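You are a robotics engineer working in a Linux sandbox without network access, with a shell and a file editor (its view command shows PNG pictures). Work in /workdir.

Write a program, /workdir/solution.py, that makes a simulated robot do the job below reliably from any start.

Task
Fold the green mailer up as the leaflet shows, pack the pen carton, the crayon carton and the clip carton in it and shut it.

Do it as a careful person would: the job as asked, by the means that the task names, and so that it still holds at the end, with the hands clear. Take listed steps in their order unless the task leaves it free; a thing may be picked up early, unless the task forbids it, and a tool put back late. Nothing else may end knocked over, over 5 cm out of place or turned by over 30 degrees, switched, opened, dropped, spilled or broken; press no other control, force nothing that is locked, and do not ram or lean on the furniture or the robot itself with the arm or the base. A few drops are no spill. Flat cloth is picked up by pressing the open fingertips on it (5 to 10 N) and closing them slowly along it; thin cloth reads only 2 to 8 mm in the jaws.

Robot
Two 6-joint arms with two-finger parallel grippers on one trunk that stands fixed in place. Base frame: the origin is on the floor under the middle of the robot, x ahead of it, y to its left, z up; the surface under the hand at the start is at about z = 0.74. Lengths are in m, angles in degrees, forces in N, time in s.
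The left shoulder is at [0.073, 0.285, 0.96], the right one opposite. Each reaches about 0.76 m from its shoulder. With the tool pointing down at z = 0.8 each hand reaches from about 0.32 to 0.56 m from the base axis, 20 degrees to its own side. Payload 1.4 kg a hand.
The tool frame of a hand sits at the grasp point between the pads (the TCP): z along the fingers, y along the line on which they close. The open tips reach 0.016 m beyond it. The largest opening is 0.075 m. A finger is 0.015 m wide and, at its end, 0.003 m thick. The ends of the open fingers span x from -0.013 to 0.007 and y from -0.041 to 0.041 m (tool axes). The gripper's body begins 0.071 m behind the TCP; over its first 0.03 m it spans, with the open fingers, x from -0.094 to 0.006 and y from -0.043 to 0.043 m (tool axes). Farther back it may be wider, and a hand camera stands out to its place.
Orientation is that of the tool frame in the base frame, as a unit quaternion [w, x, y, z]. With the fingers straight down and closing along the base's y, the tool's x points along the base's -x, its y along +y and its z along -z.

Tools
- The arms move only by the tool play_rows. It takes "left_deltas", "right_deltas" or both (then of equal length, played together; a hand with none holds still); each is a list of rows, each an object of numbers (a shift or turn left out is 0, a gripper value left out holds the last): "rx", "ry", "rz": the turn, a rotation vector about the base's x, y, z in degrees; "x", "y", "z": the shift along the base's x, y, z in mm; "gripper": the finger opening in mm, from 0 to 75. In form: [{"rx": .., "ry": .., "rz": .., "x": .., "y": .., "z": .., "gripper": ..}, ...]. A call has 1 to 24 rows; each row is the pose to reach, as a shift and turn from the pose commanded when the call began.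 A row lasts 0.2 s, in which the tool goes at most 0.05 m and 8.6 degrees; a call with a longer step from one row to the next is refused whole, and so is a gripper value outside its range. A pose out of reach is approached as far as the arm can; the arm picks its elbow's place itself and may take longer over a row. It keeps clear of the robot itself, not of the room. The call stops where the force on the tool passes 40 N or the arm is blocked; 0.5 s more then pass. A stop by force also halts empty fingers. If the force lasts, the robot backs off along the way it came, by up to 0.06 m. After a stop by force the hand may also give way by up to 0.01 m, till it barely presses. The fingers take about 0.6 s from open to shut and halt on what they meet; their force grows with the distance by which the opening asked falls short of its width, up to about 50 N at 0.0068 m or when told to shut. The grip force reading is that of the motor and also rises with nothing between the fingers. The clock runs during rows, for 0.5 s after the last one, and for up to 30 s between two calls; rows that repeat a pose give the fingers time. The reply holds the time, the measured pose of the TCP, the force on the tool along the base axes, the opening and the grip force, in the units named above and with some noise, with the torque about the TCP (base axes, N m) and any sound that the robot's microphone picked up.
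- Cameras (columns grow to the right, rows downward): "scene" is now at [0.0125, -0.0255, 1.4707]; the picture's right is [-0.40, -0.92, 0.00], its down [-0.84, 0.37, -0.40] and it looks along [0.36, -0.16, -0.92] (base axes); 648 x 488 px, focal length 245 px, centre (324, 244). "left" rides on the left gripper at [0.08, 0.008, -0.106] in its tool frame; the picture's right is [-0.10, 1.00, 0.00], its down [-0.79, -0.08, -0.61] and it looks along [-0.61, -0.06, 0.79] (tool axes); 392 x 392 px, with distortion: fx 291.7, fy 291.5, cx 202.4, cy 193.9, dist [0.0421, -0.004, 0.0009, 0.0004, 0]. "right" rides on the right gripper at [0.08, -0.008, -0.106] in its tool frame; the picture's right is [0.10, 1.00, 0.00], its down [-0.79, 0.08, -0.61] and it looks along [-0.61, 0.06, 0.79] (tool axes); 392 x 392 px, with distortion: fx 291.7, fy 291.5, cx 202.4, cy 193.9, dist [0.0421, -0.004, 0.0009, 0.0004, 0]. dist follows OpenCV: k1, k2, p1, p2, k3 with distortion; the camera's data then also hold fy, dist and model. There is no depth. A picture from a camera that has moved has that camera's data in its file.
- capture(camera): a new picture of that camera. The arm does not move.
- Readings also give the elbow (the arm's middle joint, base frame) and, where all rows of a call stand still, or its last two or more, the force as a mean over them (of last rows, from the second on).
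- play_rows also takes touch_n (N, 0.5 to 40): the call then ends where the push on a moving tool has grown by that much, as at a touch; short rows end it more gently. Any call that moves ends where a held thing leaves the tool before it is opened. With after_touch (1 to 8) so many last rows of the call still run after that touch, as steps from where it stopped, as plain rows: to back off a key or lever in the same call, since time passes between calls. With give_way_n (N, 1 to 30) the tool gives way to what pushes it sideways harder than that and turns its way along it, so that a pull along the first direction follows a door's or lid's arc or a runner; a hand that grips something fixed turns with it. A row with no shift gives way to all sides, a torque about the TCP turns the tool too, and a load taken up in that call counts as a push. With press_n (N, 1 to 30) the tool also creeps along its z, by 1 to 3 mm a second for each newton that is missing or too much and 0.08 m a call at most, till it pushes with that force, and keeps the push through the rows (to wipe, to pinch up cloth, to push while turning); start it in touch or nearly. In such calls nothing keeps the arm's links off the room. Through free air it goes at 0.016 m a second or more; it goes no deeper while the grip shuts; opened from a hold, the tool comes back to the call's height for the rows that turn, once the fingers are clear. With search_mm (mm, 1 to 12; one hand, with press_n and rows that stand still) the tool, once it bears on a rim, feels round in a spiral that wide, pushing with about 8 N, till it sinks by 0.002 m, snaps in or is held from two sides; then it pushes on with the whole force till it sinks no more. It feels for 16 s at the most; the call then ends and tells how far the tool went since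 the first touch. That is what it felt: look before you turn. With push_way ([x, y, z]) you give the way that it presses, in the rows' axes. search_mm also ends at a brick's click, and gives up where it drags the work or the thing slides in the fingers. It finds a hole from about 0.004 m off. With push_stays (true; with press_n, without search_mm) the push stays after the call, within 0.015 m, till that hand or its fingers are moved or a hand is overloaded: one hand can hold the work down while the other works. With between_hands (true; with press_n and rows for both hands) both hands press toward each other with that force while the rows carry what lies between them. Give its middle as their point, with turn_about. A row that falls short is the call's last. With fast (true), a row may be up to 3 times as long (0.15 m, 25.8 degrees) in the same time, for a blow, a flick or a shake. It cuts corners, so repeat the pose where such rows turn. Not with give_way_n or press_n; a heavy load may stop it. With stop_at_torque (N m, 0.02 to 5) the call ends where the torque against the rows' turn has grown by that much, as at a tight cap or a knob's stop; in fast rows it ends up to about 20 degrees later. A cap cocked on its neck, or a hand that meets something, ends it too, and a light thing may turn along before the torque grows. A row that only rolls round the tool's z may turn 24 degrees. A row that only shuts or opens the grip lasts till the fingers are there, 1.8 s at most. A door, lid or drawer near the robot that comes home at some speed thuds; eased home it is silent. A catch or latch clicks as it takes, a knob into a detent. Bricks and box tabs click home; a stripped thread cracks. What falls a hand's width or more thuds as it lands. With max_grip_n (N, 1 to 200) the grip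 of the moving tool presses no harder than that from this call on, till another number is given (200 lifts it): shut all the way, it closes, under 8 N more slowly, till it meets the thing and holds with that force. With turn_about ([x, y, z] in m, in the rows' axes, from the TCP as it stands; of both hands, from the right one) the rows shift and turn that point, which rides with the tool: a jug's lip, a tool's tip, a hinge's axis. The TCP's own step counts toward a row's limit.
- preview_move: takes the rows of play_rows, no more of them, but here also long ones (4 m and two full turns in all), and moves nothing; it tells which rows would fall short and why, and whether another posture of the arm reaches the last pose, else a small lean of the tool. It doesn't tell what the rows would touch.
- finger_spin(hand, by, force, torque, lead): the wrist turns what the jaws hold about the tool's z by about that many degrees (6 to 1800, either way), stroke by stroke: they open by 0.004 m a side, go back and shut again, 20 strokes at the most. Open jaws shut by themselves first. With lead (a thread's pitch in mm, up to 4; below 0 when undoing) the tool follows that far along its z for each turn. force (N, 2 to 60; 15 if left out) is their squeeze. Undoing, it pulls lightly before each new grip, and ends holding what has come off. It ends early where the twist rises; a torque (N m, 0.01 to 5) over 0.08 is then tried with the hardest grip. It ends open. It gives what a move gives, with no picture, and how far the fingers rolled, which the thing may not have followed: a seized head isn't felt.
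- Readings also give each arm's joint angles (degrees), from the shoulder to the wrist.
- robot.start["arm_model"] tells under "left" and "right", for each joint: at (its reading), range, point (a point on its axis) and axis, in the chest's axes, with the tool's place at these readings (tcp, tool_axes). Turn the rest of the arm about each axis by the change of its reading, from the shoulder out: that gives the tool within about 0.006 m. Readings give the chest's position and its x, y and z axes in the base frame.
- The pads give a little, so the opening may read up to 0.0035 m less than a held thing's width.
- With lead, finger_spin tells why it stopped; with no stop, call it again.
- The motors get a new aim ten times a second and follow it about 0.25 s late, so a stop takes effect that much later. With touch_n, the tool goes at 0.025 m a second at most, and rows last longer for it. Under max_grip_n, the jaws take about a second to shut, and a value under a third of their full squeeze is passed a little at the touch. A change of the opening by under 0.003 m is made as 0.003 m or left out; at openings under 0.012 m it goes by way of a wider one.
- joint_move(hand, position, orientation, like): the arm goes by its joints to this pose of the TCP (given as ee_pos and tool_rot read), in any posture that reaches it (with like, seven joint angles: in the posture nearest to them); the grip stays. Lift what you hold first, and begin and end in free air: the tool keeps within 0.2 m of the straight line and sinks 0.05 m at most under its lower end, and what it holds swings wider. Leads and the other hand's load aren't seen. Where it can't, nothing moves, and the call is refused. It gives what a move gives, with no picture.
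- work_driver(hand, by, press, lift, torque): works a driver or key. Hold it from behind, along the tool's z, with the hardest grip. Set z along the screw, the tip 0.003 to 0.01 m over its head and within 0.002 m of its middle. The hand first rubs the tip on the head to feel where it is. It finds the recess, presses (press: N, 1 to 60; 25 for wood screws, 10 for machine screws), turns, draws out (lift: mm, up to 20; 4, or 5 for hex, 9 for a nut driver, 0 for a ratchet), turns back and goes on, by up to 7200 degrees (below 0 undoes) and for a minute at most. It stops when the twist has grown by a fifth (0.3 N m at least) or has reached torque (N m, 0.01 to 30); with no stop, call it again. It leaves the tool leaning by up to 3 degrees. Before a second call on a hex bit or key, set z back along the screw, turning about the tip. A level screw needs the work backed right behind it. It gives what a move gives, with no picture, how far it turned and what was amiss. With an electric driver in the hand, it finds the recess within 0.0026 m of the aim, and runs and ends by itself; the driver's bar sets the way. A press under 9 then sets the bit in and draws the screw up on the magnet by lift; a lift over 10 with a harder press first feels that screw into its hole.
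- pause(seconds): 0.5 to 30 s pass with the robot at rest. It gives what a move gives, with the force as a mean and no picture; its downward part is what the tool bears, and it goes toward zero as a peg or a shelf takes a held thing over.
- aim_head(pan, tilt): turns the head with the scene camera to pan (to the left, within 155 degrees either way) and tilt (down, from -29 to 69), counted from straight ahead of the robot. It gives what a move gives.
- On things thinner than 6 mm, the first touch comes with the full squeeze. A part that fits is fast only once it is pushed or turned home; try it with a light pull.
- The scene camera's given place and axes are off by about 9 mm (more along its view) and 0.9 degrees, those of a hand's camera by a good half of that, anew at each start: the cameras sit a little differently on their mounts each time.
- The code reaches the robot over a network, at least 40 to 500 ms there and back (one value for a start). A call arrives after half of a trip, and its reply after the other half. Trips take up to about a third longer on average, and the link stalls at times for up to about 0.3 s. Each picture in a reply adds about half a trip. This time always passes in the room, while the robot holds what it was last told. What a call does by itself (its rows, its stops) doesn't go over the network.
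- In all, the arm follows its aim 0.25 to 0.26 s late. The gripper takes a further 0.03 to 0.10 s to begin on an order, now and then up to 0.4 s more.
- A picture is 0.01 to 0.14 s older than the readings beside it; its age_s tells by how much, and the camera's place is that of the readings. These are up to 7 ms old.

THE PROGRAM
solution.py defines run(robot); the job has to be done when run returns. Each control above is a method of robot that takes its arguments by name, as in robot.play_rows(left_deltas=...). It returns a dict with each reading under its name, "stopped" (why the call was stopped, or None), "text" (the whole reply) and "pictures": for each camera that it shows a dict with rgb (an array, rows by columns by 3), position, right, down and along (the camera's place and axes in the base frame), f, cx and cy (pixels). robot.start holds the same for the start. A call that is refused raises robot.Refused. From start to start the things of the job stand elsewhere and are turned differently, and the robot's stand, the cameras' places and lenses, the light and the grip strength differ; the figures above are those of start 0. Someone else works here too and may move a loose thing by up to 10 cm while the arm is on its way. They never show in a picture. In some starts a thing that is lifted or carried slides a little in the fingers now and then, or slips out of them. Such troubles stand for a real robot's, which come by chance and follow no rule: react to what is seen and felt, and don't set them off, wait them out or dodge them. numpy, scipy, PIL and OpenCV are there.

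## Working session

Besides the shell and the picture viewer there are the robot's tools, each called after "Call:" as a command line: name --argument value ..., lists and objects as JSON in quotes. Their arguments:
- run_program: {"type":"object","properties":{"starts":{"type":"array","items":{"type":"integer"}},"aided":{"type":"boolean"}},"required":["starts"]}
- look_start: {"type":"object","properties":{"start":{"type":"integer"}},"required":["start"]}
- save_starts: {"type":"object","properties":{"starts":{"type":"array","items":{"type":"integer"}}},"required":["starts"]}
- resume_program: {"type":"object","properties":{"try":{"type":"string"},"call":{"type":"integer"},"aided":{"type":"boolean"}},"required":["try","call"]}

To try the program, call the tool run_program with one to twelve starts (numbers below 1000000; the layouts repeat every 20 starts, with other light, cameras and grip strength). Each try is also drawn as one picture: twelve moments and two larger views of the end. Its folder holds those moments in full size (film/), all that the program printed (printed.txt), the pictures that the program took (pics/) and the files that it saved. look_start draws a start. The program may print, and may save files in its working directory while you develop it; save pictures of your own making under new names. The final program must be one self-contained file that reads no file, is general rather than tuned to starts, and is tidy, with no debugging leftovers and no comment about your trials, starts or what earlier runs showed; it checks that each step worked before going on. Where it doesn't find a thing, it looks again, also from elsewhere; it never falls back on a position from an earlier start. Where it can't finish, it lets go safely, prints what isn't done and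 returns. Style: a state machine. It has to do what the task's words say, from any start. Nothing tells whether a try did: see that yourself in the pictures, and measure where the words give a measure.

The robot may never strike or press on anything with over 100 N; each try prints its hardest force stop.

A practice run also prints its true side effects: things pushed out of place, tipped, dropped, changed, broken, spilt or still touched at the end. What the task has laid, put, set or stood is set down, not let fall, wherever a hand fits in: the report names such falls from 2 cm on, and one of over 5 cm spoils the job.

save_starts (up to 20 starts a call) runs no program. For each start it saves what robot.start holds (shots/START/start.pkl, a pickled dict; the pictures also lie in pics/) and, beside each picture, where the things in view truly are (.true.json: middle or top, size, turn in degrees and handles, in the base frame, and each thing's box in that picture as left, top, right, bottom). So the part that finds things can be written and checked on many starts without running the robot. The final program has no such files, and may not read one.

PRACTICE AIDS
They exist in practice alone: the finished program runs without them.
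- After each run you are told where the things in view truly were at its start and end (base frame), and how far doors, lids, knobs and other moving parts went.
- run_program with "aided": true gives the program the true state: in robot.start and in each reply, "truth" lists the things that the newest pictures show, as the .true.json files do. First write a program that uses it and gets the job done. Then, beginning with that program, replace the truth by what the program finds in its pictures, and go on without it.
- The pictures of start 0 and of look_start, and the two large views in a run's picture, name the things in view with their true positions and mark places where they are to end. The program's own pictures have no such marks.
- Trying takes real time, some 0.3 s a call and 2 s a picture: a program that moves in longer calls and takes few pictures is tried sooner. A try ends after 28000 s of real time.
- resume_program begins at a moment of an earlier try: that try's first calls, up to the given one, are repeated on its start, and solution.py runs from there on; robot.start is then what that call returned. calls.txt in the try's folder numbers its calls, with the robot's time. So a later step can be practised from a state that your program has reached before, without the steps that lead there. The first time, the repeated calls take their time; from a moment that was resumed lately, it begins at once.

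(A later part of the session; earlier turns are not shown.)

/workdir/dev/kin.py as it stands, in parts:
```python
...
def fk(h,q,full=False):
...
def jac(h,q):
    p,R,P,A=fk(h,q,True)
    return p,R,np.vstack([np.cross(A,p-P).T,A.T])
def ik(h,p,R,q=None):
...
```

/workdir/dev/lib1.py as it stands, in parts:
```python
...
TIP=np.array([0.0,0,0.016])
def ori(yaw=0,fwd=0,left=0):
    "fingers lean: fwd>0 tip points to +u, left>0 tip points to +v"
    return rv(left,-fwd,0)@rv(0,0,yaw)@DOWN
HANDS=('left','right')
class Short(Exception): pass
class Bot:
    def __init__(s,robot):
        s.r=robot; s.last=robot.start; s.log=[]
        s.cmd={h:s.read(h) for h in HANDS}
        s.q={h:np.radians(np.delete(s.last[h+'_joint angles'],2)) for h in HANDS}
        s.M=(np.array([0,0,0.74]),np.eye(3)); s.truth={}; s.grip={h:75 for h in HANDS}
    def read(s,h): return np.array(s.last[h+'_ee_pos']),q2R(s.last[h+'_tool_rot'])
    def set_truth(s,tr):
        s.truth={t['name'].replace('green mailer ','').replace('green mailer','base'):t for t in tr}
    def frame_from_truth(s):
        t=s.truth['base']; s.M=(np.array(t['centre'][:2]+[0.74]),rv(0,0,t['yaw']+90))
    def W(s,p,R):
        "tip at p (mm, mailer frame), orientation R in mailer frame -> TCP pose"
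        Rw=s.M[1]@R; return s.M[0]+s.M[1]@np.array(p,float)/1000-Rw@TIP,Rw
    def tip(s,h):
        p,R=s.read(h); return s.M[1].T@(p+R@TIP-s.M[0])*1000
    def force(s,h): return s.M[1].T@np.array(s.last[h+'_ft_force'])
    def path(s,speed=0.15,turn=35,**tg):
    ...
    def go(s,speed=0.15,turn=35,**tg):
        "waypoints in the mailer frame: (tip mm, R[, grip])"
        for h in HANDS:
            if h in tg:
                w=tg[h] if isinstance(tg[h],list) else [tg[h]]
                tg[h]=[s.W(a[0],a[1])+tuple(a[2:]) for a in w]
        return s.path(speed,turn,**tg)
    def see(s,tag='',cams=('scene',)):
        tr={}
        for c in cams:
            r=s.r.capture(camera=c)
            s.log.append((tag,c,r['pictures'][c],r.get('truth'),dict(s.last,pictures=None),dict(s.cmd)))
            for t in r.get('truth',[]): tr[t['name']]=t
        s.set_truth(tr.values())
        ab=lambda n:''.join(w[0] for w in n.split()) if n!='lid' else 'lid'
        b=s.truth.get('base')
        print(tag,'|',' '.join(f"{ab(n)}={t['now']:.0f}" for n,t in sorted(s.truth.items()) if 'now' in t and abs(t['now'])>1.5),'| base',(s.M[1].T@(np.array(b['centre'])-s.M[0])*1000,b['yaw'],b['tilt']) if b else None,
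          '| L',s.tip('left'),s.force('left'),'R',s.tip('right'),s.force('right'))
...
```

View /workdir/v/a.png

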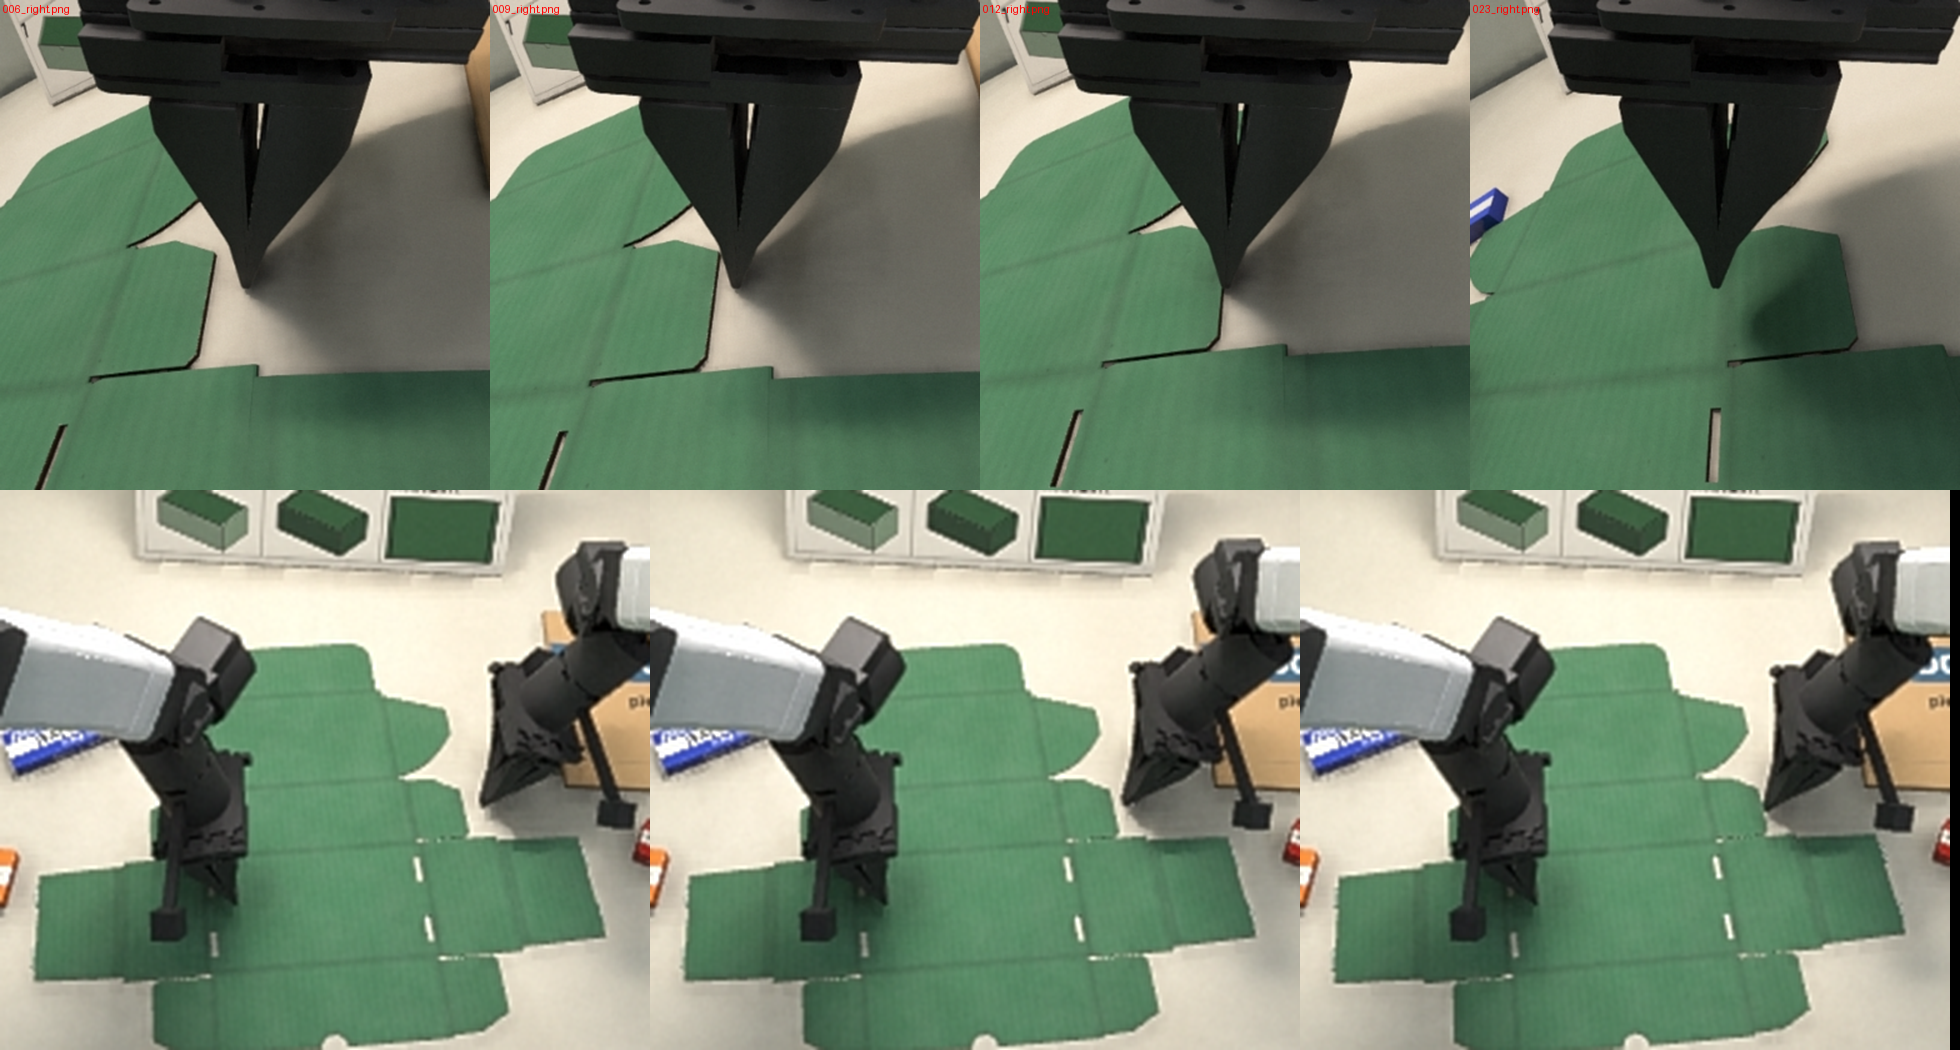

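```bash
cd /workdir; cat > dev/t.py <<'EOF'
import sys;sys.path.insert(0,'dev')
from kin import *;import pickle
np.set_printoptions(precision=2,suppress=True,linewidth=170)
L=pickle.load(open('runs/006_start8/log.pkl','rb'))
D=[];T=[]
for tag,c,pic,tr,r,cmd in L:
    if c!='scene':continue
    for h in('left','right'):
        q=np.radians(np.delete(r[h+'_joint angles'],2))
        qc,e=ik(h,*cmd[h],q)
        p,R,J=jac(h,q)
        tau=-J.T@np.r_[r[h+'_ft_force'],r[h+'_torque']]
        if h=='right' or tag=='down': print(tag,h,np.degrees(q),np.degrees(qc-q),tau)
        D.append(qc-q);T.append(tau)
D=np.array(D);T=np.array(T)
for j in range(6): print(j,np.polyfit(D[:,j],T[:,j],1),np.corrcoef(D[:,j],T[:,j])[0,1])
EOF
python3 dev/t.py
```

```text
down left [32.3 43.9 99.2 24.3 74.2 37.8] [ 0.19  2.23  0.58 -2.42 -0.16  0.41] [ 0.08  2.69  0.45 -0.66  0.46 -0.03]
down right [ 0.6 59.6 72.  49.6 60.4 -3.8] [ 0.25  0.43  0.91 -0.72 -0.35  0.16] [ 0.39  1.39  0.95  0.15  0.08 -0.06]
push right [ 2.2 58.5 73.7 47.2 61.8 -0.9] [ 1.72  0.87  0.54 -0.76 -1.8   0.81] [ 2.2   2.31  1.6   0.29 -0.35  0.1 ]
lift right [ 3.2 58.3 73.9 47.9 61.8 -0.5] [ 1.09 -0.8   0.21  0.31 -1.8   0.83] [ 1.25  0.15  0.56  0.49 -0.41  0.14]
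at 45 right [ 5.3 56.3 74.  49.8 60.7  1.5] [ 0.23 -0.97 -0.13  0.11 -0.69  0.27] [-0.   -0.21 -0.14  0.   -0.12  0.04]
rel 45 right [ 2.9 57.7 73.7 49.4 60.8 -1.3] [-0.21  0.56 -0.08 -0.53 -0.79 -0.21] [-0.71 -0.29 -1.05 -0.87  0.22 -0.11]
at 70 right [ 7.2 55.5 73.9 49.5 60.5  3.6] [ 0.12 -1.06 -0.03  0.27 -0.44  0.23] [-0.08  0.2   0.79  0.67  0.03 -0.01]
rel 70 right [ 3.  57.8 73.6 49.1 60.6 -1.1] [-0.31  0.46  0.02 -0.23 -0.59 -0.41] [-0.16 -0.43 -0.83 -0.58 -0.04 -0.07]
at 90 right [ 8.5 55.3 74.  49.5 60.5  5.2] [ 0.33 -1.14 -0.12 -0.32 -0.38  0.37] [ 0.13 -0.09  0.42  0.47 -0.15  0.04]
rel 90 right [ 3.  57.5 73.9 49.3 60.6 -1.1] [-0.31  0.76 -0.28 -0.43 -0.59 -0.41] [-0.56 -0.29 -0.94 -0.77  0.14 -0.05]
at 120 right [10.8 55.2 73.7 47.7 60.4  7.8] [ 0.22 -0.47  0.3  -0.47 -0.15  0.29] [ 0.27 -0.15  0.23  0.3  -0.13  0.02]
rel 120 right [ 2.9 57.4 73.9 49.2 60.6 -1.2] [-0.21  0.86 -0.28 -0.33 -0.59 -0.31] [-0.47 -0.25 -0.79 -0.67  0.14 -0.12]
at 150 right [12.4 55.8 74.1 45.  60.4  9.7] [ 0.21  0.52  0.14 -0.5  -0.03  0.22] [-0.05 -0.35 -0.7  -0.48 -0.05  0.07]
rel 150 right [ 2.9 57.5 73.9 49.3 60.6 -1.2] [-0.21  0.76 -0.28 -0.43 -0.59 -0.31] [-0.01 -0.04 -0.42 -0.43 -0.01 -0.02]
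wait right [ 2.9 57.5 73.9 49.3 60.6 -1.2] [-0.21  0.76 -0.28 -0.43 -0.59 -0.31] [-0.01 -0.04 -0.42 -0.43 -0.01 -0.02]
0 [73.26 -0.02] 0.9181177525702594
1 [55.39  0.27] 0.8302655416589415
2 [61.45 -0.2 ] 0.708610978611373
3 [13.14 -0.04] 0.5788919603835867
4 [15.7   0.17] 0.784462848935789
5 [ 7.15 -0.03] 0.7148841999165957
```

```bash
cd /workdir; python3 - <<'EOF'
s=open('dev/lib1.py').read()
s=s.replace('''                tg[h]=[s.W(a[0],a[1])+tuple(a[2:]) for a in w]
''','''                tg[h]=[s.wp(h,*a) for a in w]
''')
s=s.replace('''    def see(s,''','''    def wp(s,h,p,R,g=None,F=None):
        p,R=s.W(p,R)
        if F is not None:
            q,e=ik(h,p,R,s.q[h]);_,_,J=jac(h,q);F=s.M[1]@np.array(F,float)
            p,R=fk(h,q+J.T@np.r_[F,np.cross(R@TIP,F)]/KP)
        return (p,R) if g is None else (p,R,g)
    def settle(s,h,p,R,g=None,n=3,tol=1.0,off=None):
        p=np.array(p,float);off=np.zeros(3) if off is None else off
        for i in range(n+1):
            s.go(**{h:(p+off,R,g)},speed=0.1 if i==0 else 0.03)
            e=p-s.tip(h)
            if np.linalg.norm(e)<tol or i==n: break
            off=off+e*0.9
        return off
    def see(s,''')
s=s.replace("HANDS=('left','right')","HANDS=('left','right');KP=np.array([80,80,80,10,10,10.])")
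open('dev/lib1.py','w').write(s)
EOF
cat > dev/e2.py <<'EOF'
def job(b):
    b.set_truth(b.r.start['truth']); b.frame_from_truth()
    L=ori(0,0,-20); R=ori(0,0,30)
    b.go(left=((0,60,120),L,0),right=((92,-175,120),R,0))
    b.go(left=((0,60,10),L),right=((92,-158,15),R))
    b.go(left=((0,60,6),L,0,(0,0,-12)),speed=0.04)
    b.settle('right',(92,-157,9),R)
    b.go(right=((92,-156,3),R,0,(0,0,-3)),speed=0.03)
    b.see('down',('scene','right'))
    b.go(right=((92,-152,3),R,0,(0,5,-2)),speed=0.03)
    b.see('push',('scene','right'))
    b.go(right=((92,-150,14),R,0,(0,4,1.5)),speed=0.03)
    b.see('lift',('scene','right'))
    for a,r in ((45,38),(70,36),(90,36),(120,36),(150,36)):
        arc=[((92,-100-r*np.cos(np.radians(t)),3+r*np.sin(np.radians(t))),R) for t in np.arange(30,a+1,5)]
        b.go(right=arc,speed=0.05)
        b.see(f'at {a}',('scene','right') if a==90 else ('scene',))
        b.go(right=arc[::-1]+[((92,-160,8),R)],speed=0.05)
        b.see(f'rel {a}')
    b.r.pause(seconds=20); b.see('wait')
EOF
cat dev/kin.py dev/lib1.py dev/e2.py > solution.py
```

```text
(no output)
```

Call:
run_program --starts '[8]' --aided true

```text
start 8: the program ran to its end; ended at 89 s after 42 calls; force stops 0; side effects: pen mailer is still touched; picture: runs/007_start8/film.png
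truly, at the start (base frame, m): green mailer middle [0.373, -0.047, 0.741], turned -86.0 degrees; pen carton middle [0.566, 0.187, 0.748], turned -64.0 degrees; green mailer inside top [0.377, -0.047, 0.743], turned -86.0 degrees; crayon carton middle [0.404, 0.281, 0.748], turned -97.0 degrees; clip carton middle [0.422, -0.38, 0.749], turned -116.0 degrees; green mailer right front ear middle [0.291, -0.179, 0.741], turned to -0.0 degrees (shut 90.0, open 0.0); green mailer front wall middle [0.28, -0.054, 0.741], turned to 0.0 degrees (shut 90.0, open 0.0); green mailer right outer wall middle [0.383, -0.187, 0.741], turned to -0.0 degrees (shut 90.0, open 0.0); green mailer right wall top middle [0.386, -0.226, 0.741], turned to 0.0 degrees (shut 90.0, open 0.0); green mailer right inner wall middle [0.389, -0.265, 0.741], turned to 0.0 degrees (shut 90.0, open 0.0); green mailer right back ear middle [0.473, -0.165, 0.741], turned to 0.0 degrees (shut 90.0, open 0.0); green mailer back wall middle [0.466, -0.04, 0.741], turned to -0.0 degrees (shut 90.0, open 0.0); green mailer left front ear middle [0.272, 0.071, 0.741], turned to -0.0 degrees (shut 90.0, open 0.0); green mailer left outer wall middle [0.363, 0.093, 0.741], turned to -0.0 degrees (shut 90.0, open 0.0); green mailer right lid wing middle [0.565, -0.152, 0.741], turned to 0.0 degrees (shut 90.0, open 0.0); green mailer left back ear middle [0.455, 0.085, 0.741], turned to 0.0 degrees (shut 90.0, open 0.0)
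truly, at the end (base frame, m): green mailer middle [0.373, -0.047, 0.741], turned -86.0 degrees; pen carton middle [0.566, 0.187, 0.748], turned -64.0 degrees; green mailer inside top [0.377, -0.046, 0.743], turned -86.0 degrees; crayon carton middle [0.404, 0.281, 0.748], turned -97.0 degrees; clip carton middle [0.422, -0.38, 0.749], turned -116.0 degrees; green mailer right back ear middle [0.474, -0.164, 0.742], turned to -0.0 degrees (shut 90.0, open 0.0); green mailer left outer wall middle [0.362, 0.093, 0.741], turned to 0.0 degrees (shut 90.0, open 0.0); green mailer right wall top middle [0.387, -0.226, 0.742], turned to -0.0 degrees (shut 90.0, open 0.0); green mailer left back ear middle [0.455, 0.085, 0.742], turned to 0.0 degrees (shut 90.0, open 0.0); green mailer right outer wall middle [0.384, -0.186, 0.742], turned to 0.0 degrees (shut 90.0, open 0.0); green mailer left wall top middle [0.359, 0.133, 0.742], turned to -0.0 degrees (shut 90.0, open 0.0); green mailer right lid wing middle [0.566, -0.151, 0.742], turned to -0.0 degrees (shut 90.0, open 0.0); green mailer right inner wall middle [0.39, -0.265, 0.742], turned to -0.0 degrees (shut 90.0, open 0.0); green mailer left front ear middle [0.272, 0.071, 0.742], turned to 0.0 degrees (shut 90.0, open 0.0); green mailer back wall middle [0.466, -0.039, 0.741], turned to 0.0 degrees (shut 90.0, open 0.0); green mailer front wall middle [0.281, -0.054, 0.742], turned to 0.0 degrees (shut 90.0, open 0.0)
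truly, parts that move: green mailer right front ear turns from 90 (shut) to 0 (open) degrees: -0 at the start, -0 to -0 on the way, -0 at the end; green mailer front wall turns from 90 (shut) to 0 (open) degrees: 0 at the start, 0 to 0 on the way, 0 at the end; green mailer right outer wall turns from 90 (shut) to 0 (open) degrees: -0 at the start, -0 to -0 on the way, 0 at the end; green mailer right wall top turns from 90 (shut) to 0 (open) degrees: 0 at the start, 0 to 0 on the way, -0 at the end; green mailer right inner wall turns from 90 (shut) to 0 (open) degrees: 0 at the start, 0 to 0 on the way, -0 at the end; green mailer right back ear turns from 90 (shut) to 0 (open) degrees: 0 at the start, 0 to 0.2 on the way, -0 at the end; green mailer back wall turns from 90 (shut) to 0 (open) degrees: -0 at the start, -0 to -0 on the way, 0 at the end; green mailer left front ear turns from 90 (shut) to 0 (open) degrees: -0 at the start, -0 to -0 on the way, 0 at the end
down |  | base (array([0., 0., 1.]), -86.0, 0) | L [-1.  65.2  4.7] [-1.1  1.1 11.8] R [  91.8 -158.4    2.2] [-2.1 -0.1  3.3]
push |  | base (array([0., 0., 1.]), -86.0, 0) | L [-1.  65.3  4.6] [-0.2  1.  12.2] R [  90.5 -150.5    3.3] [ 0.6 -4.3  2.7]
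lift |  | base (array([0., 0., 1.]), -86.0, 0) | L [-1.  65.4  4.6] [-0.6  0.4 12.7] R [  86.4 -134.7   15. ] [ 0.4 -1.2 -1. ]
at 45 |  | base (array([0., 0., 1.]), -86.0, 0) | L [-1.  65.4  4.6] [ 0.2  0.3 12.8] R [  90.7 -127.5   24.3] [-3.1 -0.4  1.3]
rel 45 |  | base (array([0., 0., 1.]), -86.0, 0) | L [-1.  65.4  4.6] [-0.1  0.3 12.1] R [  92.  -157.    12.3] [-3.1  0.3  0. ]
at 70 |  | base (array([0., 0., 1.]), -86.0, 0) | L [-1.  65.4  4.6] [-0.3  0.5 11.5] R [  90.1 -113.9   30.6] [ 1.9 -1.  -1.3]
rel 70 |  | base (array([0., 0., 1.]), -86.0, 0) | L [-1.  65.4  4.6] [-0.3  0.  13.3] R [  92.8 -156.9   11.7] [-3.  -0.2  0.8]
at 90 |  | base (array([0., 0., 1.]), -86.0, 0) | L [-1.  65.4  4.6] [ 0.3  1.6 12.9] R [  87.5 -100.7   32.7] [ 2.2 -0.6 -1. ]
rel 90 |  | base (array([0., 0., 1.]), -86.0, 0) | L [-1.  65.4  4.6] [ 0.3  1.1 12.9] R [  92.7 -157.2   12.1] [-2.3  0.1  0.5]
at 120 |  | base (array([0., 0., 1.]), -86.0, 0) | L [-1.  65.4  4.6] [ 0.2  0.3 12.9] R [ 90.3 -82.7  32.7] [-0.2  0.1  0. ]
rel 120 |  | base (array([0., 0., 1.]), -86.0, 0) | L [-1.  65.4  4.6] [-0.6  0.5 11.6] R [  91.7 -156.4   12. ] [-2.5  0.1  0.5]
at 150 |  | base (array([0., 0., 1.]), -86.0, 0) | L [-1.  65.4  4.6] [-0.  -0.1 13. ] R [ 93.4 -69.6  27.1] [-0.9 -0.7  0.1]
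rel 150 |  | base (array([0., 0., 1.]), -86.0, 0) | L [-1.  65.4  4.6] [ 0.3 -0.7 12.7] R [  92.5 -158.    12.8] [-2.2  0.5  0.8]
wait |  | base (array([0., 0., 1.]), -86.0, 0) | L [-1.  65.4  4.6] [ 0.3 -0.7 12.7] R [  92.5 -158.    12.8] [-2.2  0.5  0.8]
```

```bash
cd /workdir; python3 - <<'EOF'
s=open('dev/lib1.py').read()
s=s.replace("s.grip={h:75 for h in HANDS}","s.grip={h:75 for h in HANDS}; s.T={h:TIP.copy() for h in HANDS}")
s=s.replace("def W(s,p,R):","def W(s,p,R,TIP):")
s=s.replace("p,R=s.read(h); return s.M[1].T@(p+R@TIP","p,R=s.read(h); return s.M[1].T@(p+R@s.T[h]")
s=s.replace("                om=Rot","                TIP=s.T[h];om=Rot")
s=s.replace("        p,R=s.W(p,R)\n","        TIP=s.T[h];p,R=s.W(p,R,TIP)\n")
open('dev/lib1.py','w').write(s)
EOF
cat > dev/e2.py <<'EOF'
def job(b):
    b.set_truth(b.r.start['truth']); b.frame_from_truth()
    L=ori(0,0,-20)
    b.go(left=((0,60,120),L,0),right=((92,-175,120),ori(),0))
    b.go(left=((0,60,10),L))
    b.go(left=((0,60,6),L,0,(0,0,-15)),speed=0.04)
    V=[('pad12',ori(0,0,12),75,(0,-.0375,.016)),('pad25',ori(0,0,25),75,(0,-.0375,.016)),('pad45',ori(0,0,45),75,(0,-.0375,.016)),('shut12',ori(0,0,12),0,(0,.002,.016)),('edge0',ori(-90,0,0),0,(.005,0,.016)),('edge10',ori(-90,0,10),0,(.005,0,.016))]
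    for name,R,g,T in V:
        b.T['right']=np.array(T)
        b.go(right=((92,-165,45),R,g))
        b.settle('right',(92,-158,9),R,n=2)
        b.go(right=((92,-157,2),R,g,(0,0,-3)),speed=0.03)
        b.go(right=((92,-152,2),R,g,(0,5,-2.5)),speed=0.03)
        b.see(name+' push',('right',))
        b.go(right=((92,-150,14),R,g,(0,4,1.5)),speed=0.02)
        b.see(name+' lift',('scene','right'))
        b.go(right=((92,-165,20),R,g),speed=0.03)
        if b.truth['right back ear']['now']>3:
            b.see('released')
            b.go(right=[((92,-165,60),R,g),((92,-110,60),R,g),((92,-110,10),R,g),((92,-135,2),R,g,(0,0,-3)),((92,-135,40),R,g)])
            b.see('flattened')
EOF
cat dev/kin.py dev/lib1.py dev/e2.py > solution.py
```

```text
(no output)
```

Call:
run_program --starts '[8]' --aided true

```text
start 8: the program ran to its end; ended at 102 s after 77 calls; force stops 0; side effects: pen mailer is still touched; picture: runs/008_start8/film.png
truly, at the start (base frame, m): green mailer middle [0.373, -0.047, 0.741], turned -86.0 degrees; pen carton middle [0.566, 0.187, 0.748], turned -64.0 degrees; green mailer inside top [0.377, -0.047, 0.743], turned -86.0 degrees; crayon carton middle [0.404, 0.281, 0.748], turned -97.0 degrees; clip carton middle [0.422, -0.38, 0.749], turned -116.0 degrees; green mailer right front ear middle [0.291, -0.179, 0.741], turned to -0.0 degrees (shut 90.0, open 0.0); green mailer front wall middle [0.28, -0.054, 0.741], turned to 0.0 degrees (shut 90.0, open 0.0); green mailer right outer wall middle [0.383, -0.187, 0.741], turned to -0.0 degrees (shut 90.0, open 0.0); green mailer right wall top middle [0.386, -0.226, 0.741], turned to 0.0 degrees (shut 90.0, open 0.0); green mailer right inner wall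 middle [0.389, -0.265, 0.741], turned to 0.0 degrees (shut 90.0, open 0.0); green mailer right back ear middle [0.473, -0.165, 0.741], turned to 0.0 degrees (shut 90.0, open 0.0); green mailer back wall middle [0.466, -0.04, 0.741], turned to -0.0 degrees (shut 90.0, open 0.0); green mailer left front ear middle [0.272, 0.071, 0.741], turned to -0.0 degrees (shut 90.0, open 0.0); green mailer left outer wall middle [0.363, 0.093, 0.741], turned to -0.0 degrees (shut 90.0, open 0.0); green mailer right lid wing middle [0.565, -0.152, 0.741], turned to 0.0 degrees (shut 90.0, open 0.0); green mailer left back ear middle [0.455, 0.085, 0.741], turned to 0.0 degrees (shut 90.0, open 0.0)
truly, at the end (base frame, m): green mailer middle [0.374, -0.046, 0.741], turned -85.0 degrees; pen carton middle [0.566, 0.187, 0.748], turned -64.0 degrees; green mailer inside top [0.378, -0.045, 0.743], turned -85.0 degrees; crayon carton middle [0.404, 0.281, 0.748], turned -97.0 degrees; clip carton middle [0.422, -0.38, 0.749], turned -116.0 degrees; green mailer right back ear middle [0.476, -0.163, 0.742], turned to 0.4 degrees (shut 90.0, open 0.0); green mailer left outer wall middle [0.362, 0.094, 0.742], turned to 0.0 degrees (shut 90.0, open 0.0); green mailer right wall top middle [0.39, -0.225, 0.742], turned to -0.0 degrees (shut 90.0, open 0.0); green mailer right outer wall middle [0.386, -0.185, 0.742], turned to 0.0 degrees (shut 90.0, open 0.0); green mailer left back ear middle [0.454, 0.087, 0.742], turned to 0.0 degrees (shut 90.0, open 0.0); green mailer left wall top middle [0.358, 0.133, 0.742], turned to -0.0 degrees (shut 90.0, open 0.0); green mailer right inner wall middle [0.393, -0.264, 0.742], turned to -0.0 degrees (shut 90.0, open 0.0); green mailer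 left front ear middle [0.272, 0.071, 0.742], turned to 0.0 degrees (shut 90.0, open 0.0); green mailer right lid wing middle [0.568, -0.148, 0.742], turned to -0.0 degrees (shut 90.0, open 0.0); green mailer back wall middle [0.467, -0.038, 0.741], turned to 0.0 degrees (shut 90.0, open 0.0); green mailer front wall middle [0.281, -0.054, 0.742], turned to 0.1 degrees (shut 90.0, open 0.0)
truly, parts that move: green mailer right front ear turns from 90 (shut) to 0 (open) degrees: -0 at the start, -0 to -0 on the way, -0 at the end; green mailer front wall turns from 90 (shut) to 0 (open) degrees: 0 at the start, 0 to 0.1 on the way, 0.1 at the end; green mailer right outer wall turns from 90 (shut) to 0 (open) degrees: -0 at the start, -0 to 0.1 on the way, 0 at the end; green mailer right wall top turns from 90 (shut) to 0 (open) degrees: 0 at the start, 0 to 0 on the way, -0 at the end; green mailer right inner wall turns from 90 (shut) to 0 (open) degrees: 0 at the start, 0 to 0 on the way, -0 at the end; green mailer right back ear turns from 90 (shut) to 0 (open) degrees: 0 at the start, 0 to 10.4 on the way, 0.4 at the end; green mailer back wall turns from 90 (shut) to 0 (open) degrees: -0 at the start, -0 to -0 on the way, 0 at the end; green mailer left front ear turns from 90 (shut) to 0 (open) degrees: -0 at the start, -0 to -0 on the way, 0 at the end
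pad12 push |  | base (array([0., 0., 1.]), -86.0, 0) | L [-0.1 65.5  4.2] [ 1.2 -0.8 16.1] R [  88.8 -147.8    0.5] [-2.4 -3.7  1.2]
pad12 lift | rbe=10 | base (array([0., 0., 1.]), -86.0, 0) | L [-0.1 65.6  4.2] [ 1.1 -1.1 14.6] R [  89.2 -147.3   10.5] [-1.  -3.7 -1.8]
released |  | base (array([0., 0., 1.]), -86.0, 0) | L [-0.1 65.6  4.2] [ 0.3 -0.1 14.9] R [  91.2 -161.9   14.9] [ 1.1 -0.1 -0.3]
flattened |  | base (array([0., 0., 1.]), -86.0, 0) | L [-0.1 65.5  4.2] [ 1.5  0.5 15.6] R [  87.2 -129.3   30.4] [-1.6 -0.2 -0.6]
pad25 push |  | base (array([0., 0., 1.]), -86.0, 0) | L [-0.1 65.6  4.2] [ 1.9  0.1 15.1] R [  90.7 -147.8    1.8] [-3.8 -4.   1.3]
pad25 lift | rbe=9 | base (array([0., 0., 1.]), -86.0, 0) | L [-0.2 65.6  4.2] [ 0.8 -0.5 16.3] R [  91.1 -147.2   10.7] [ 4.7 -3.  -1.2]
released |  | base (array([0., 0., 1.]), -86.0, 0) | L [-0.2 65.6  4.2] [ 2.2 -0.6 16.6] R [  86.8 -161.5   13.7] [ 0.6  0.3 -1.7]
flattened |  | base (array([0., 0., 1.]), -86.0, 0) | L [-0.1 65.7  4.2] [ 1.   0.1 15.4] R [  87.8 -134.6   31.8] [ 2.2 -0.1 -2.5]
pad45 push |  | base (array([0., 0., 1.]), -85.0, 0) | L [-0.2 65.8  4.2] [ 0.7  0.4 18. ] R [  90.3 -148.1    4.3] [-3.7 -3.1  2.8]
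pad45 lift |  | base (array([0.1, 1. , 1. ]), -85.0, 0) | L [-0.3 65.8  4.2] [ 0.   0.2 15.8] R [  86.7 -132.3   16.9] [ 0.9 -0.9 -1.4]
shut12 push |  | base (array([0.1, 1. , 1. ]), -85.0, 0) | L [-0.3 66.   4.2] [ 1.5 -0.7 15.9] R [  89.2 -147.1    1.6] [-1.4 -4.3  1. ]
shut12 lift | rbe=6 | base (array([0.1, 1. , 1. ]), -85.0, 0) | L [-0.3 66.   4.2] [ 1.6  0.6 16.2] R [  89.1 -146.9    8.3] [ 0.5 -3.1 -1.6]
released |  | base (array([0.1, 1. , 1. ]), -85.0, 0) | L [-0.3 66.   4.2] [ 1.1  0.4 15. ] R [  88.1 -161.2   14. ] [ 1.4  0.3 -0.9]
flattened |  | base (array([0.1, 1. , 1. ]), -85.0, 0) | L [-0.3 66.   4.2] [ 0.5 -1.3 15.7] R [  86.7 -133.5   31.9] [ 1.   1.  -1.5]
edge0 push |  | base (array([0.1, 1. , 1. ]), -85.0, 0) | L [-0.3 66.   4.2] [ 1.4  1.4 15.8] R [  86.7 -148.1    0.8] [-0.6 -3.9  1.1]
edge0 lift |  | base (array([1.1, 0.9, 1. ]), -85.0, 0) | L [-0.4 66.1  4. ] [ 1.   0.9 15.5] R [  88.5 -130.1   14.9] [-0.  -0.6 -0.4]
edge10 push |  | base (array([1.1, 0.9, 1. ]), -85.0, 0) | L [-0.4 66.4  3.9] [ 0.5  0.5 16.6] R [  88.3 -147.7    3. ] [-0.5 -4.2  2. ]
edge10 lift |  | base (array([1.1, 0.9, 1. ]), -85.0, 0) | L [-0.4 66.3  4. ] [ 0.7 -0.2 15.3] R [  86.7 -129.9   15.4] [ 0.5  0.1 -0.9]
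```

```bash
cd /workdir
cat > dev/e2.py <<'EOF'
def job(b):
    b.set_truth(b.r.start['truth']); b.frame_from_truth()
    L=ori(0,0,-30)
    b.go(left=((0,80,120),L,0),right=((92,-175,120),ori(),0))
    b.go(left=((0,80,10),L))
    b.go(left=((0,80,6),L,0,(0,0,-15)),speed=0.04)
    R=ori(0,0,20);g=50
    b.T['right']=np.array((0,-.025,.016))
    b.go(right=((92,-165,45),R,g))
    b.settle('right',(92,-158,9),R,n=2)
    b.go(right=((92,-157,2),R,g,(0,0,-3)),speed=0.03)
    b.go(right=((92,-152,2),R,g,(0,5,-2.5)),speed=0.03)
    P=lambda t,r:(92,-100-r*np.cos(np.radians(t)),2+r*np.sin(np.radians(t)))
    b.go(right=[(P(t,49),R,g,(0,3*np.cos(np.radians(t))+np.sin(np.radians(t)),1.5-3*np.sin(np.radians(t)))) for t in (10,20,30,40,50)],speed=0.02)
    b.see('lift',('scene','right'))
    b.go(right=[((92,-150,35),R,g),((92,-165,20),R,g)],speed=0.03)
    b.see('released')
    b.T['right']=np.array((0,0,.016));R=ori(0,0,40)
    b.go(right=[((92,-175,60),R,g),((92,-175,20),R,0),((92,-160,4),R,0),((92,-145,4),R,0)])
    for a,r in ((70,36),(90,36),(120,38),(150,38),(170,38)):
        arc=[(P(t,r),R) for t in np.arange(20,a+1,10)]
        b.go(right=arc,speed=0.05)
        b.see(f'at {a}',('scene','right') if a==90 else ('scene',))
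        b.go(right=arc[::-1],speed=0.05)
        b.see(f'rel {a}')
    b.r.pause(seconds=30); b.see('wait')
EOF
cat dev/kin.py dev/lib1.py dev/e2.py > solution.py
```

```text
(no output)
```

Call:
run_program --starts '[8]' --aided true

```text
start 8: the program ran to its end; ended at 89 s after 38 calls; force stops 0; side effects: pen mailer is still touched; picture: runs/009_start8/film.png
truly, at the start (base frame, m): green mailer middle [0.373, -0.047, 0.741], turned -86.0 degrees; pen carton middle [0.566, 0.187, 0.748], turned -64.0 degrees; green mailer inside top [0.377, -0.047, 0.743], turned -86.0 degrees; crayon carton middle [0.404, 0.281, 0.748], turned -97.0 degrees; clip carton middle [0.422, -0.38, 0.749], turned -116.0 degrees; green mailer right front ear middle [0.291, -0.179, 0.741], turned to -0.0 degrees (shut 90.0, open 0.0); green mailer front wall middle [0.28, -0.054, 0.741], turned to 0.0 degrees (shut 90.0, open 0.0); green mailer right outer wall middle [0.383, -0.187, 0.741], turned to -0.0 degrees (shut 90.0, open 0.0); green mailer right wall top middle [0.386, -0.226, 0.741], turned to 0.0 degrees (shut 90.0, open 0.0); green mailer right inner wall middle [0.389, -0.265, 0.741], turned to 0.0 degrees (shut 90.0, open 0.0); green mailer right back ear middle [0.473, -0.165, 0.741], turned to 0.0 degrees (shut 90.0, open 0.0); green mailer back wall middle [0.466, -0.04, 0.741], turned to -0.0 degrees (shut 90.0, open 0.0); green mailer left front ear middle [0.272, 0.071, 0.741], turned to -0.0 degrees (shut 90.0, open 0.0); green mailer left outer wall middle [0.363, 0.093, 0.741], turned to -0.0 degrees (shut 90.0, open 0.0); green mailer right lid wing middle [0.565, -0.152, 0.741], turned to 0.0 degrees (shut 90.0,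 open 0.0); green mailer left back ear middle [0.455, 0.085, 0.741], turned to 0.0 degrees (shut 90.0, open 0.0)
truly, at the end (base frame, m): green mailer middle [0.374, -0.046, 0.741], turned -85.0 degrees; pen carton middle [0.566, 0.187, 0.748], turned -64.0 degrees; green mailer inside top [0.378, -0.046, 0.743], turned -85.0 degrees; crayon carton middle [0.404, 0.281, 0.748], turned -97.0 degrees; clip carton middle [0.422, -0.38, 0.749], turned -116.0 degrees; green mailer right back ear middle [0.476, -0.163, 0.744], turned to 5.6 degrees (shut 90.0, open 0.0); green mailer left outer wall middle [0.362, 0.093, 0.742], turned to 0.0 degrees (shut 90.0, open 0.0); green mailer left wall top middle [0.358, 0.133, 0.742], turned to -0.0 degrees (shut 90.0, open 0.0); green mailer left back ear middle [0.454, 0.086, 0.742], turned to 0.0 degrees (shut 90.0, open 0.0); green mailer right outer wall middle [0.386, -0.186, 0.742], turned to -0.0 degrees (shut 90.0, open 0.0); green mailer right wall top middle [0.39, -0.226, 0.742], turned to -0.0 degrees (shut 90.0, open 0.0); green mailer left front ear middle [0.272, 0.07, 0.742], turned to 0.0 degrees (shut 90.0, open 0.0); green mailer right lid wing middle [0.568, -0.149, 0.742], turned to -0.0 degrees (shut 90.0, open 0.0); green mailer right inner wall middle [0.393, -0.265, 0.742], turned to 0.0 degrees (shut 90.0, open 0.0); green mailer left inner wall middle [0.355, 0.172, 0.742], turned to -0.0 degrees (shut 90.0, open 0.0); green mailer back wall middle [0.467, -0.038, 0.741], turned to 0.0 degrees (shut 90.0, open 0.0)
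truly, parts that move: green mailer right front ear turns from 90 (shut) to 0 (open) degrees: -0 at the start, -0 to -0 on the way, -0 at the end; green mailer front wall turns from 90 (shut) to 0 (open) degrees: 0 at the start, 0 to 0 on the way, 0 at the end; green mailer right outer wall turns from 90 (shut) to 0 (open) degrees: -0 at the start, -0 to -0 on the way, -0 at the end; green mailer right wall top turns from 90 (shut) to 0 (open) degrees: 0 at the start, 0 to 0 on the way, -0 at the end; green mailer right inner wall turns from 90 (shut) to 0 (open) degrees: 0 at the start, 0 to 0 on the way, 0 at the end; green mailer right back ear turns from 90 (shut) to 0 (open) degrees: 0 at the start, 0 to 5.6 on the way, 5.6 at the end; green mailer back wall turns from 90 (shut) to 0 (open) degrees: -0 at the start, -0 to -0 on the way, 0 at the end; green mailer left front ear turns from 90 (shut) to 0 (open) degrees: -0 at the start, -0 to -0 on the way, 0 at the end
lift | rbe=5 | base (array([0., 0., 1.]), -86.0, 0) | L [ 0.9 84.6  5.8] [ 0.3  1.6 17.2] R [  87.1 -121.3   30.8] [ 1.2  1.1 -1.3]
released | rbe=5 | base (array([0., 0., 1.]), -86.0, 0) | L [ 0.9 84.7  5.8] [ 1.4 -0.1 16. ] R [  94.4 -160.8   25.3] [-0.9  0.7  1.3]
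at 70 | rbe=6 | base (array([1.1, 0.9, 1. ]), -85.0, 0) | L [ 0.8 85.2  5.5] [ 1.9  1.4 16.9] R [  88.6 -114.2   28.4] [ 1.8 -0.7 -1. ]
rel 70 | rbe=6 | base (array([1.1, 0.9, 1. ]), -85.0, 0) | L [ 0.8 85.2  5.5] [ 0.5  0.3 16.9] R [  89.5 -133.9   15.8] [-3.9  0.2  0.3]
at 90 | rbe=6 | base (array([1.1, 0.9, 1. ]), -85.0, 0) | L [ 0.7 85.2  5.5] [ 1.2 -0.1 16.3] R [  89.5 -103.1   29.9] [ 3.  -0.7 -1.7]
rel 90 | rbe=6 | base (array([1.1, 0.9, 1. ]), -85.0, 0) | L [ 0.7 85.2  5.5] [ 1.1  1.1 17.8] R [  91.1 -133.5   16.2] [0.2 0.1 0.7]
at 120 | rbe=6 | base (array([1.1, 0.9, 1. ]), -85.0, 0) | L [ 0.8 85.2  5.5] [ 1.3  0.4 17.5] R [ 89.4 -84.8  28. ] [ 2.2  0.  -1.5]
rel 120 | rbe=6 | base (array([1.1, 0.9, 1. ]), -85.0, 0) | L [ 0.8 85.2  5.5] [ 1.1  1.1 16.8] R [  90.5 -136.2   17.6] [-2.3  0.5  1.3]
at 150 | rbe=6 | base (array([1.1, 0.9, 1. ]), -85.0, 0) | L [ 0.8 85.2  5.5] [ 1.  -0.5 17. ] R [ 95.7 -68.5  27.9] [1.6 0.7 1. ]
rel 150 | rbe=6 | base (array([1.1, 0.9, 1. ]), -85.0, 0) | L [ 0.8 85.2  5.5] [ 0.9  0.1 16.9] R [  93.1 -134.1   19.8] [-3.4  1.   0.7]
at 170 | rbe=6 | base (array([1.1, 0.9, 1. ]), -85.0, 0) | L [ 0.8 85.2  5.5] [ 1.4  2.  16.2] R [ 96.  -66.2  14.1] [-1.  -0.9  1.4]
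rel 170 | rbe=6 | base (array([1.1, 0.9, 1. ]), -85.0, 0) | L [ 0.8 85.2  5.5] [ 0.6  0.7 16.5] R [  89.4 -135.4   17.6] [-3.1  0.9  0.5]
wait | rbe=6 | base (array([1.1, 0.9, 1. ]), -85.0, 0) | L [ 0.8 85.2  5.5] [ 0.6  0.7 16.5] R [  89.4 -135.4   17.6] [-3.1  0.9  0.5]
```

```bash
cd /workdir; cat > dev/e2.py <<'EOF'
def job(b):
    b.set_truth(b.r.start['truth']); b.frame_from_truth()
    L=ori(0,0,-30)
    b.go(left=((0,80,120),L,0),right=((92,-175,120),ori(),0))
    b.go(left=((0,80,10),L))
    b.go(left=((0,80,6),L,0,(0,0,-20)),speed=0.04)
    R=ori(0,0,10);g=60
    b.T['right']=np.array((0,-.03,.016))
    b.go(right=((92,-165,45),R,g))
    b.settle('right',(92,-158,9),R,n=2)
    b.go(right=((92,-157,2),R,g,(0,0,-3)),speed=0.03)
    b.go(right=((92,-152,2),R,g,(0,6,-3)),speed=0.03)
    P=lambda t,r:(92,-100-r*np.cos(np.radians(t)),2+r*np.sin(np.radians(t)))
    for t in (5,10,15,20,25,30,40,50):
        b.go(right=(P(t,49),R,g,(0,5*np.cos(np.radians(t))+np.sin(np.radians(t)),1.5-5*np.sin(np.radians(t)))),speed=0.02)
        b.see(f'lift {t}',('right',))
    b.go(right=[((92,-150,35),R,g),((92,-165,20),R,g)],speed=0.03)
    b.see('released')
    b.T['right']=np.array((0,0,.016));R=ori(0,0,40)
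    b.go(right=[((92,-175,60),R,g),((92,-175,20),R,0),((92,-160,8),R,0),((92,-156,2),R,0,(0,0,-2)),((92,-145,2),R,0,(0,3,-2))],speed=0.05)
    b.see('under',('right',))
    for a,r in ((70,36),(90,36),(120,38),(150,38),(170,38)):
        arc=[(P(t,r),R) for t in np.arange(10,a+1,10)]
        b.go(right=arc,speed=0.05)
        b.see(f'at {a}',('right',))
        b.go(right=arc[::-1],speed=0.05)
        b.see(f'rel {a}',('right',))
    b.r.pause(seconds=30); b.see('wait')
EOF
cat dev/kin.py dev/lib1.py dev/e2.py > solution.py
```

```text
(no output)
```

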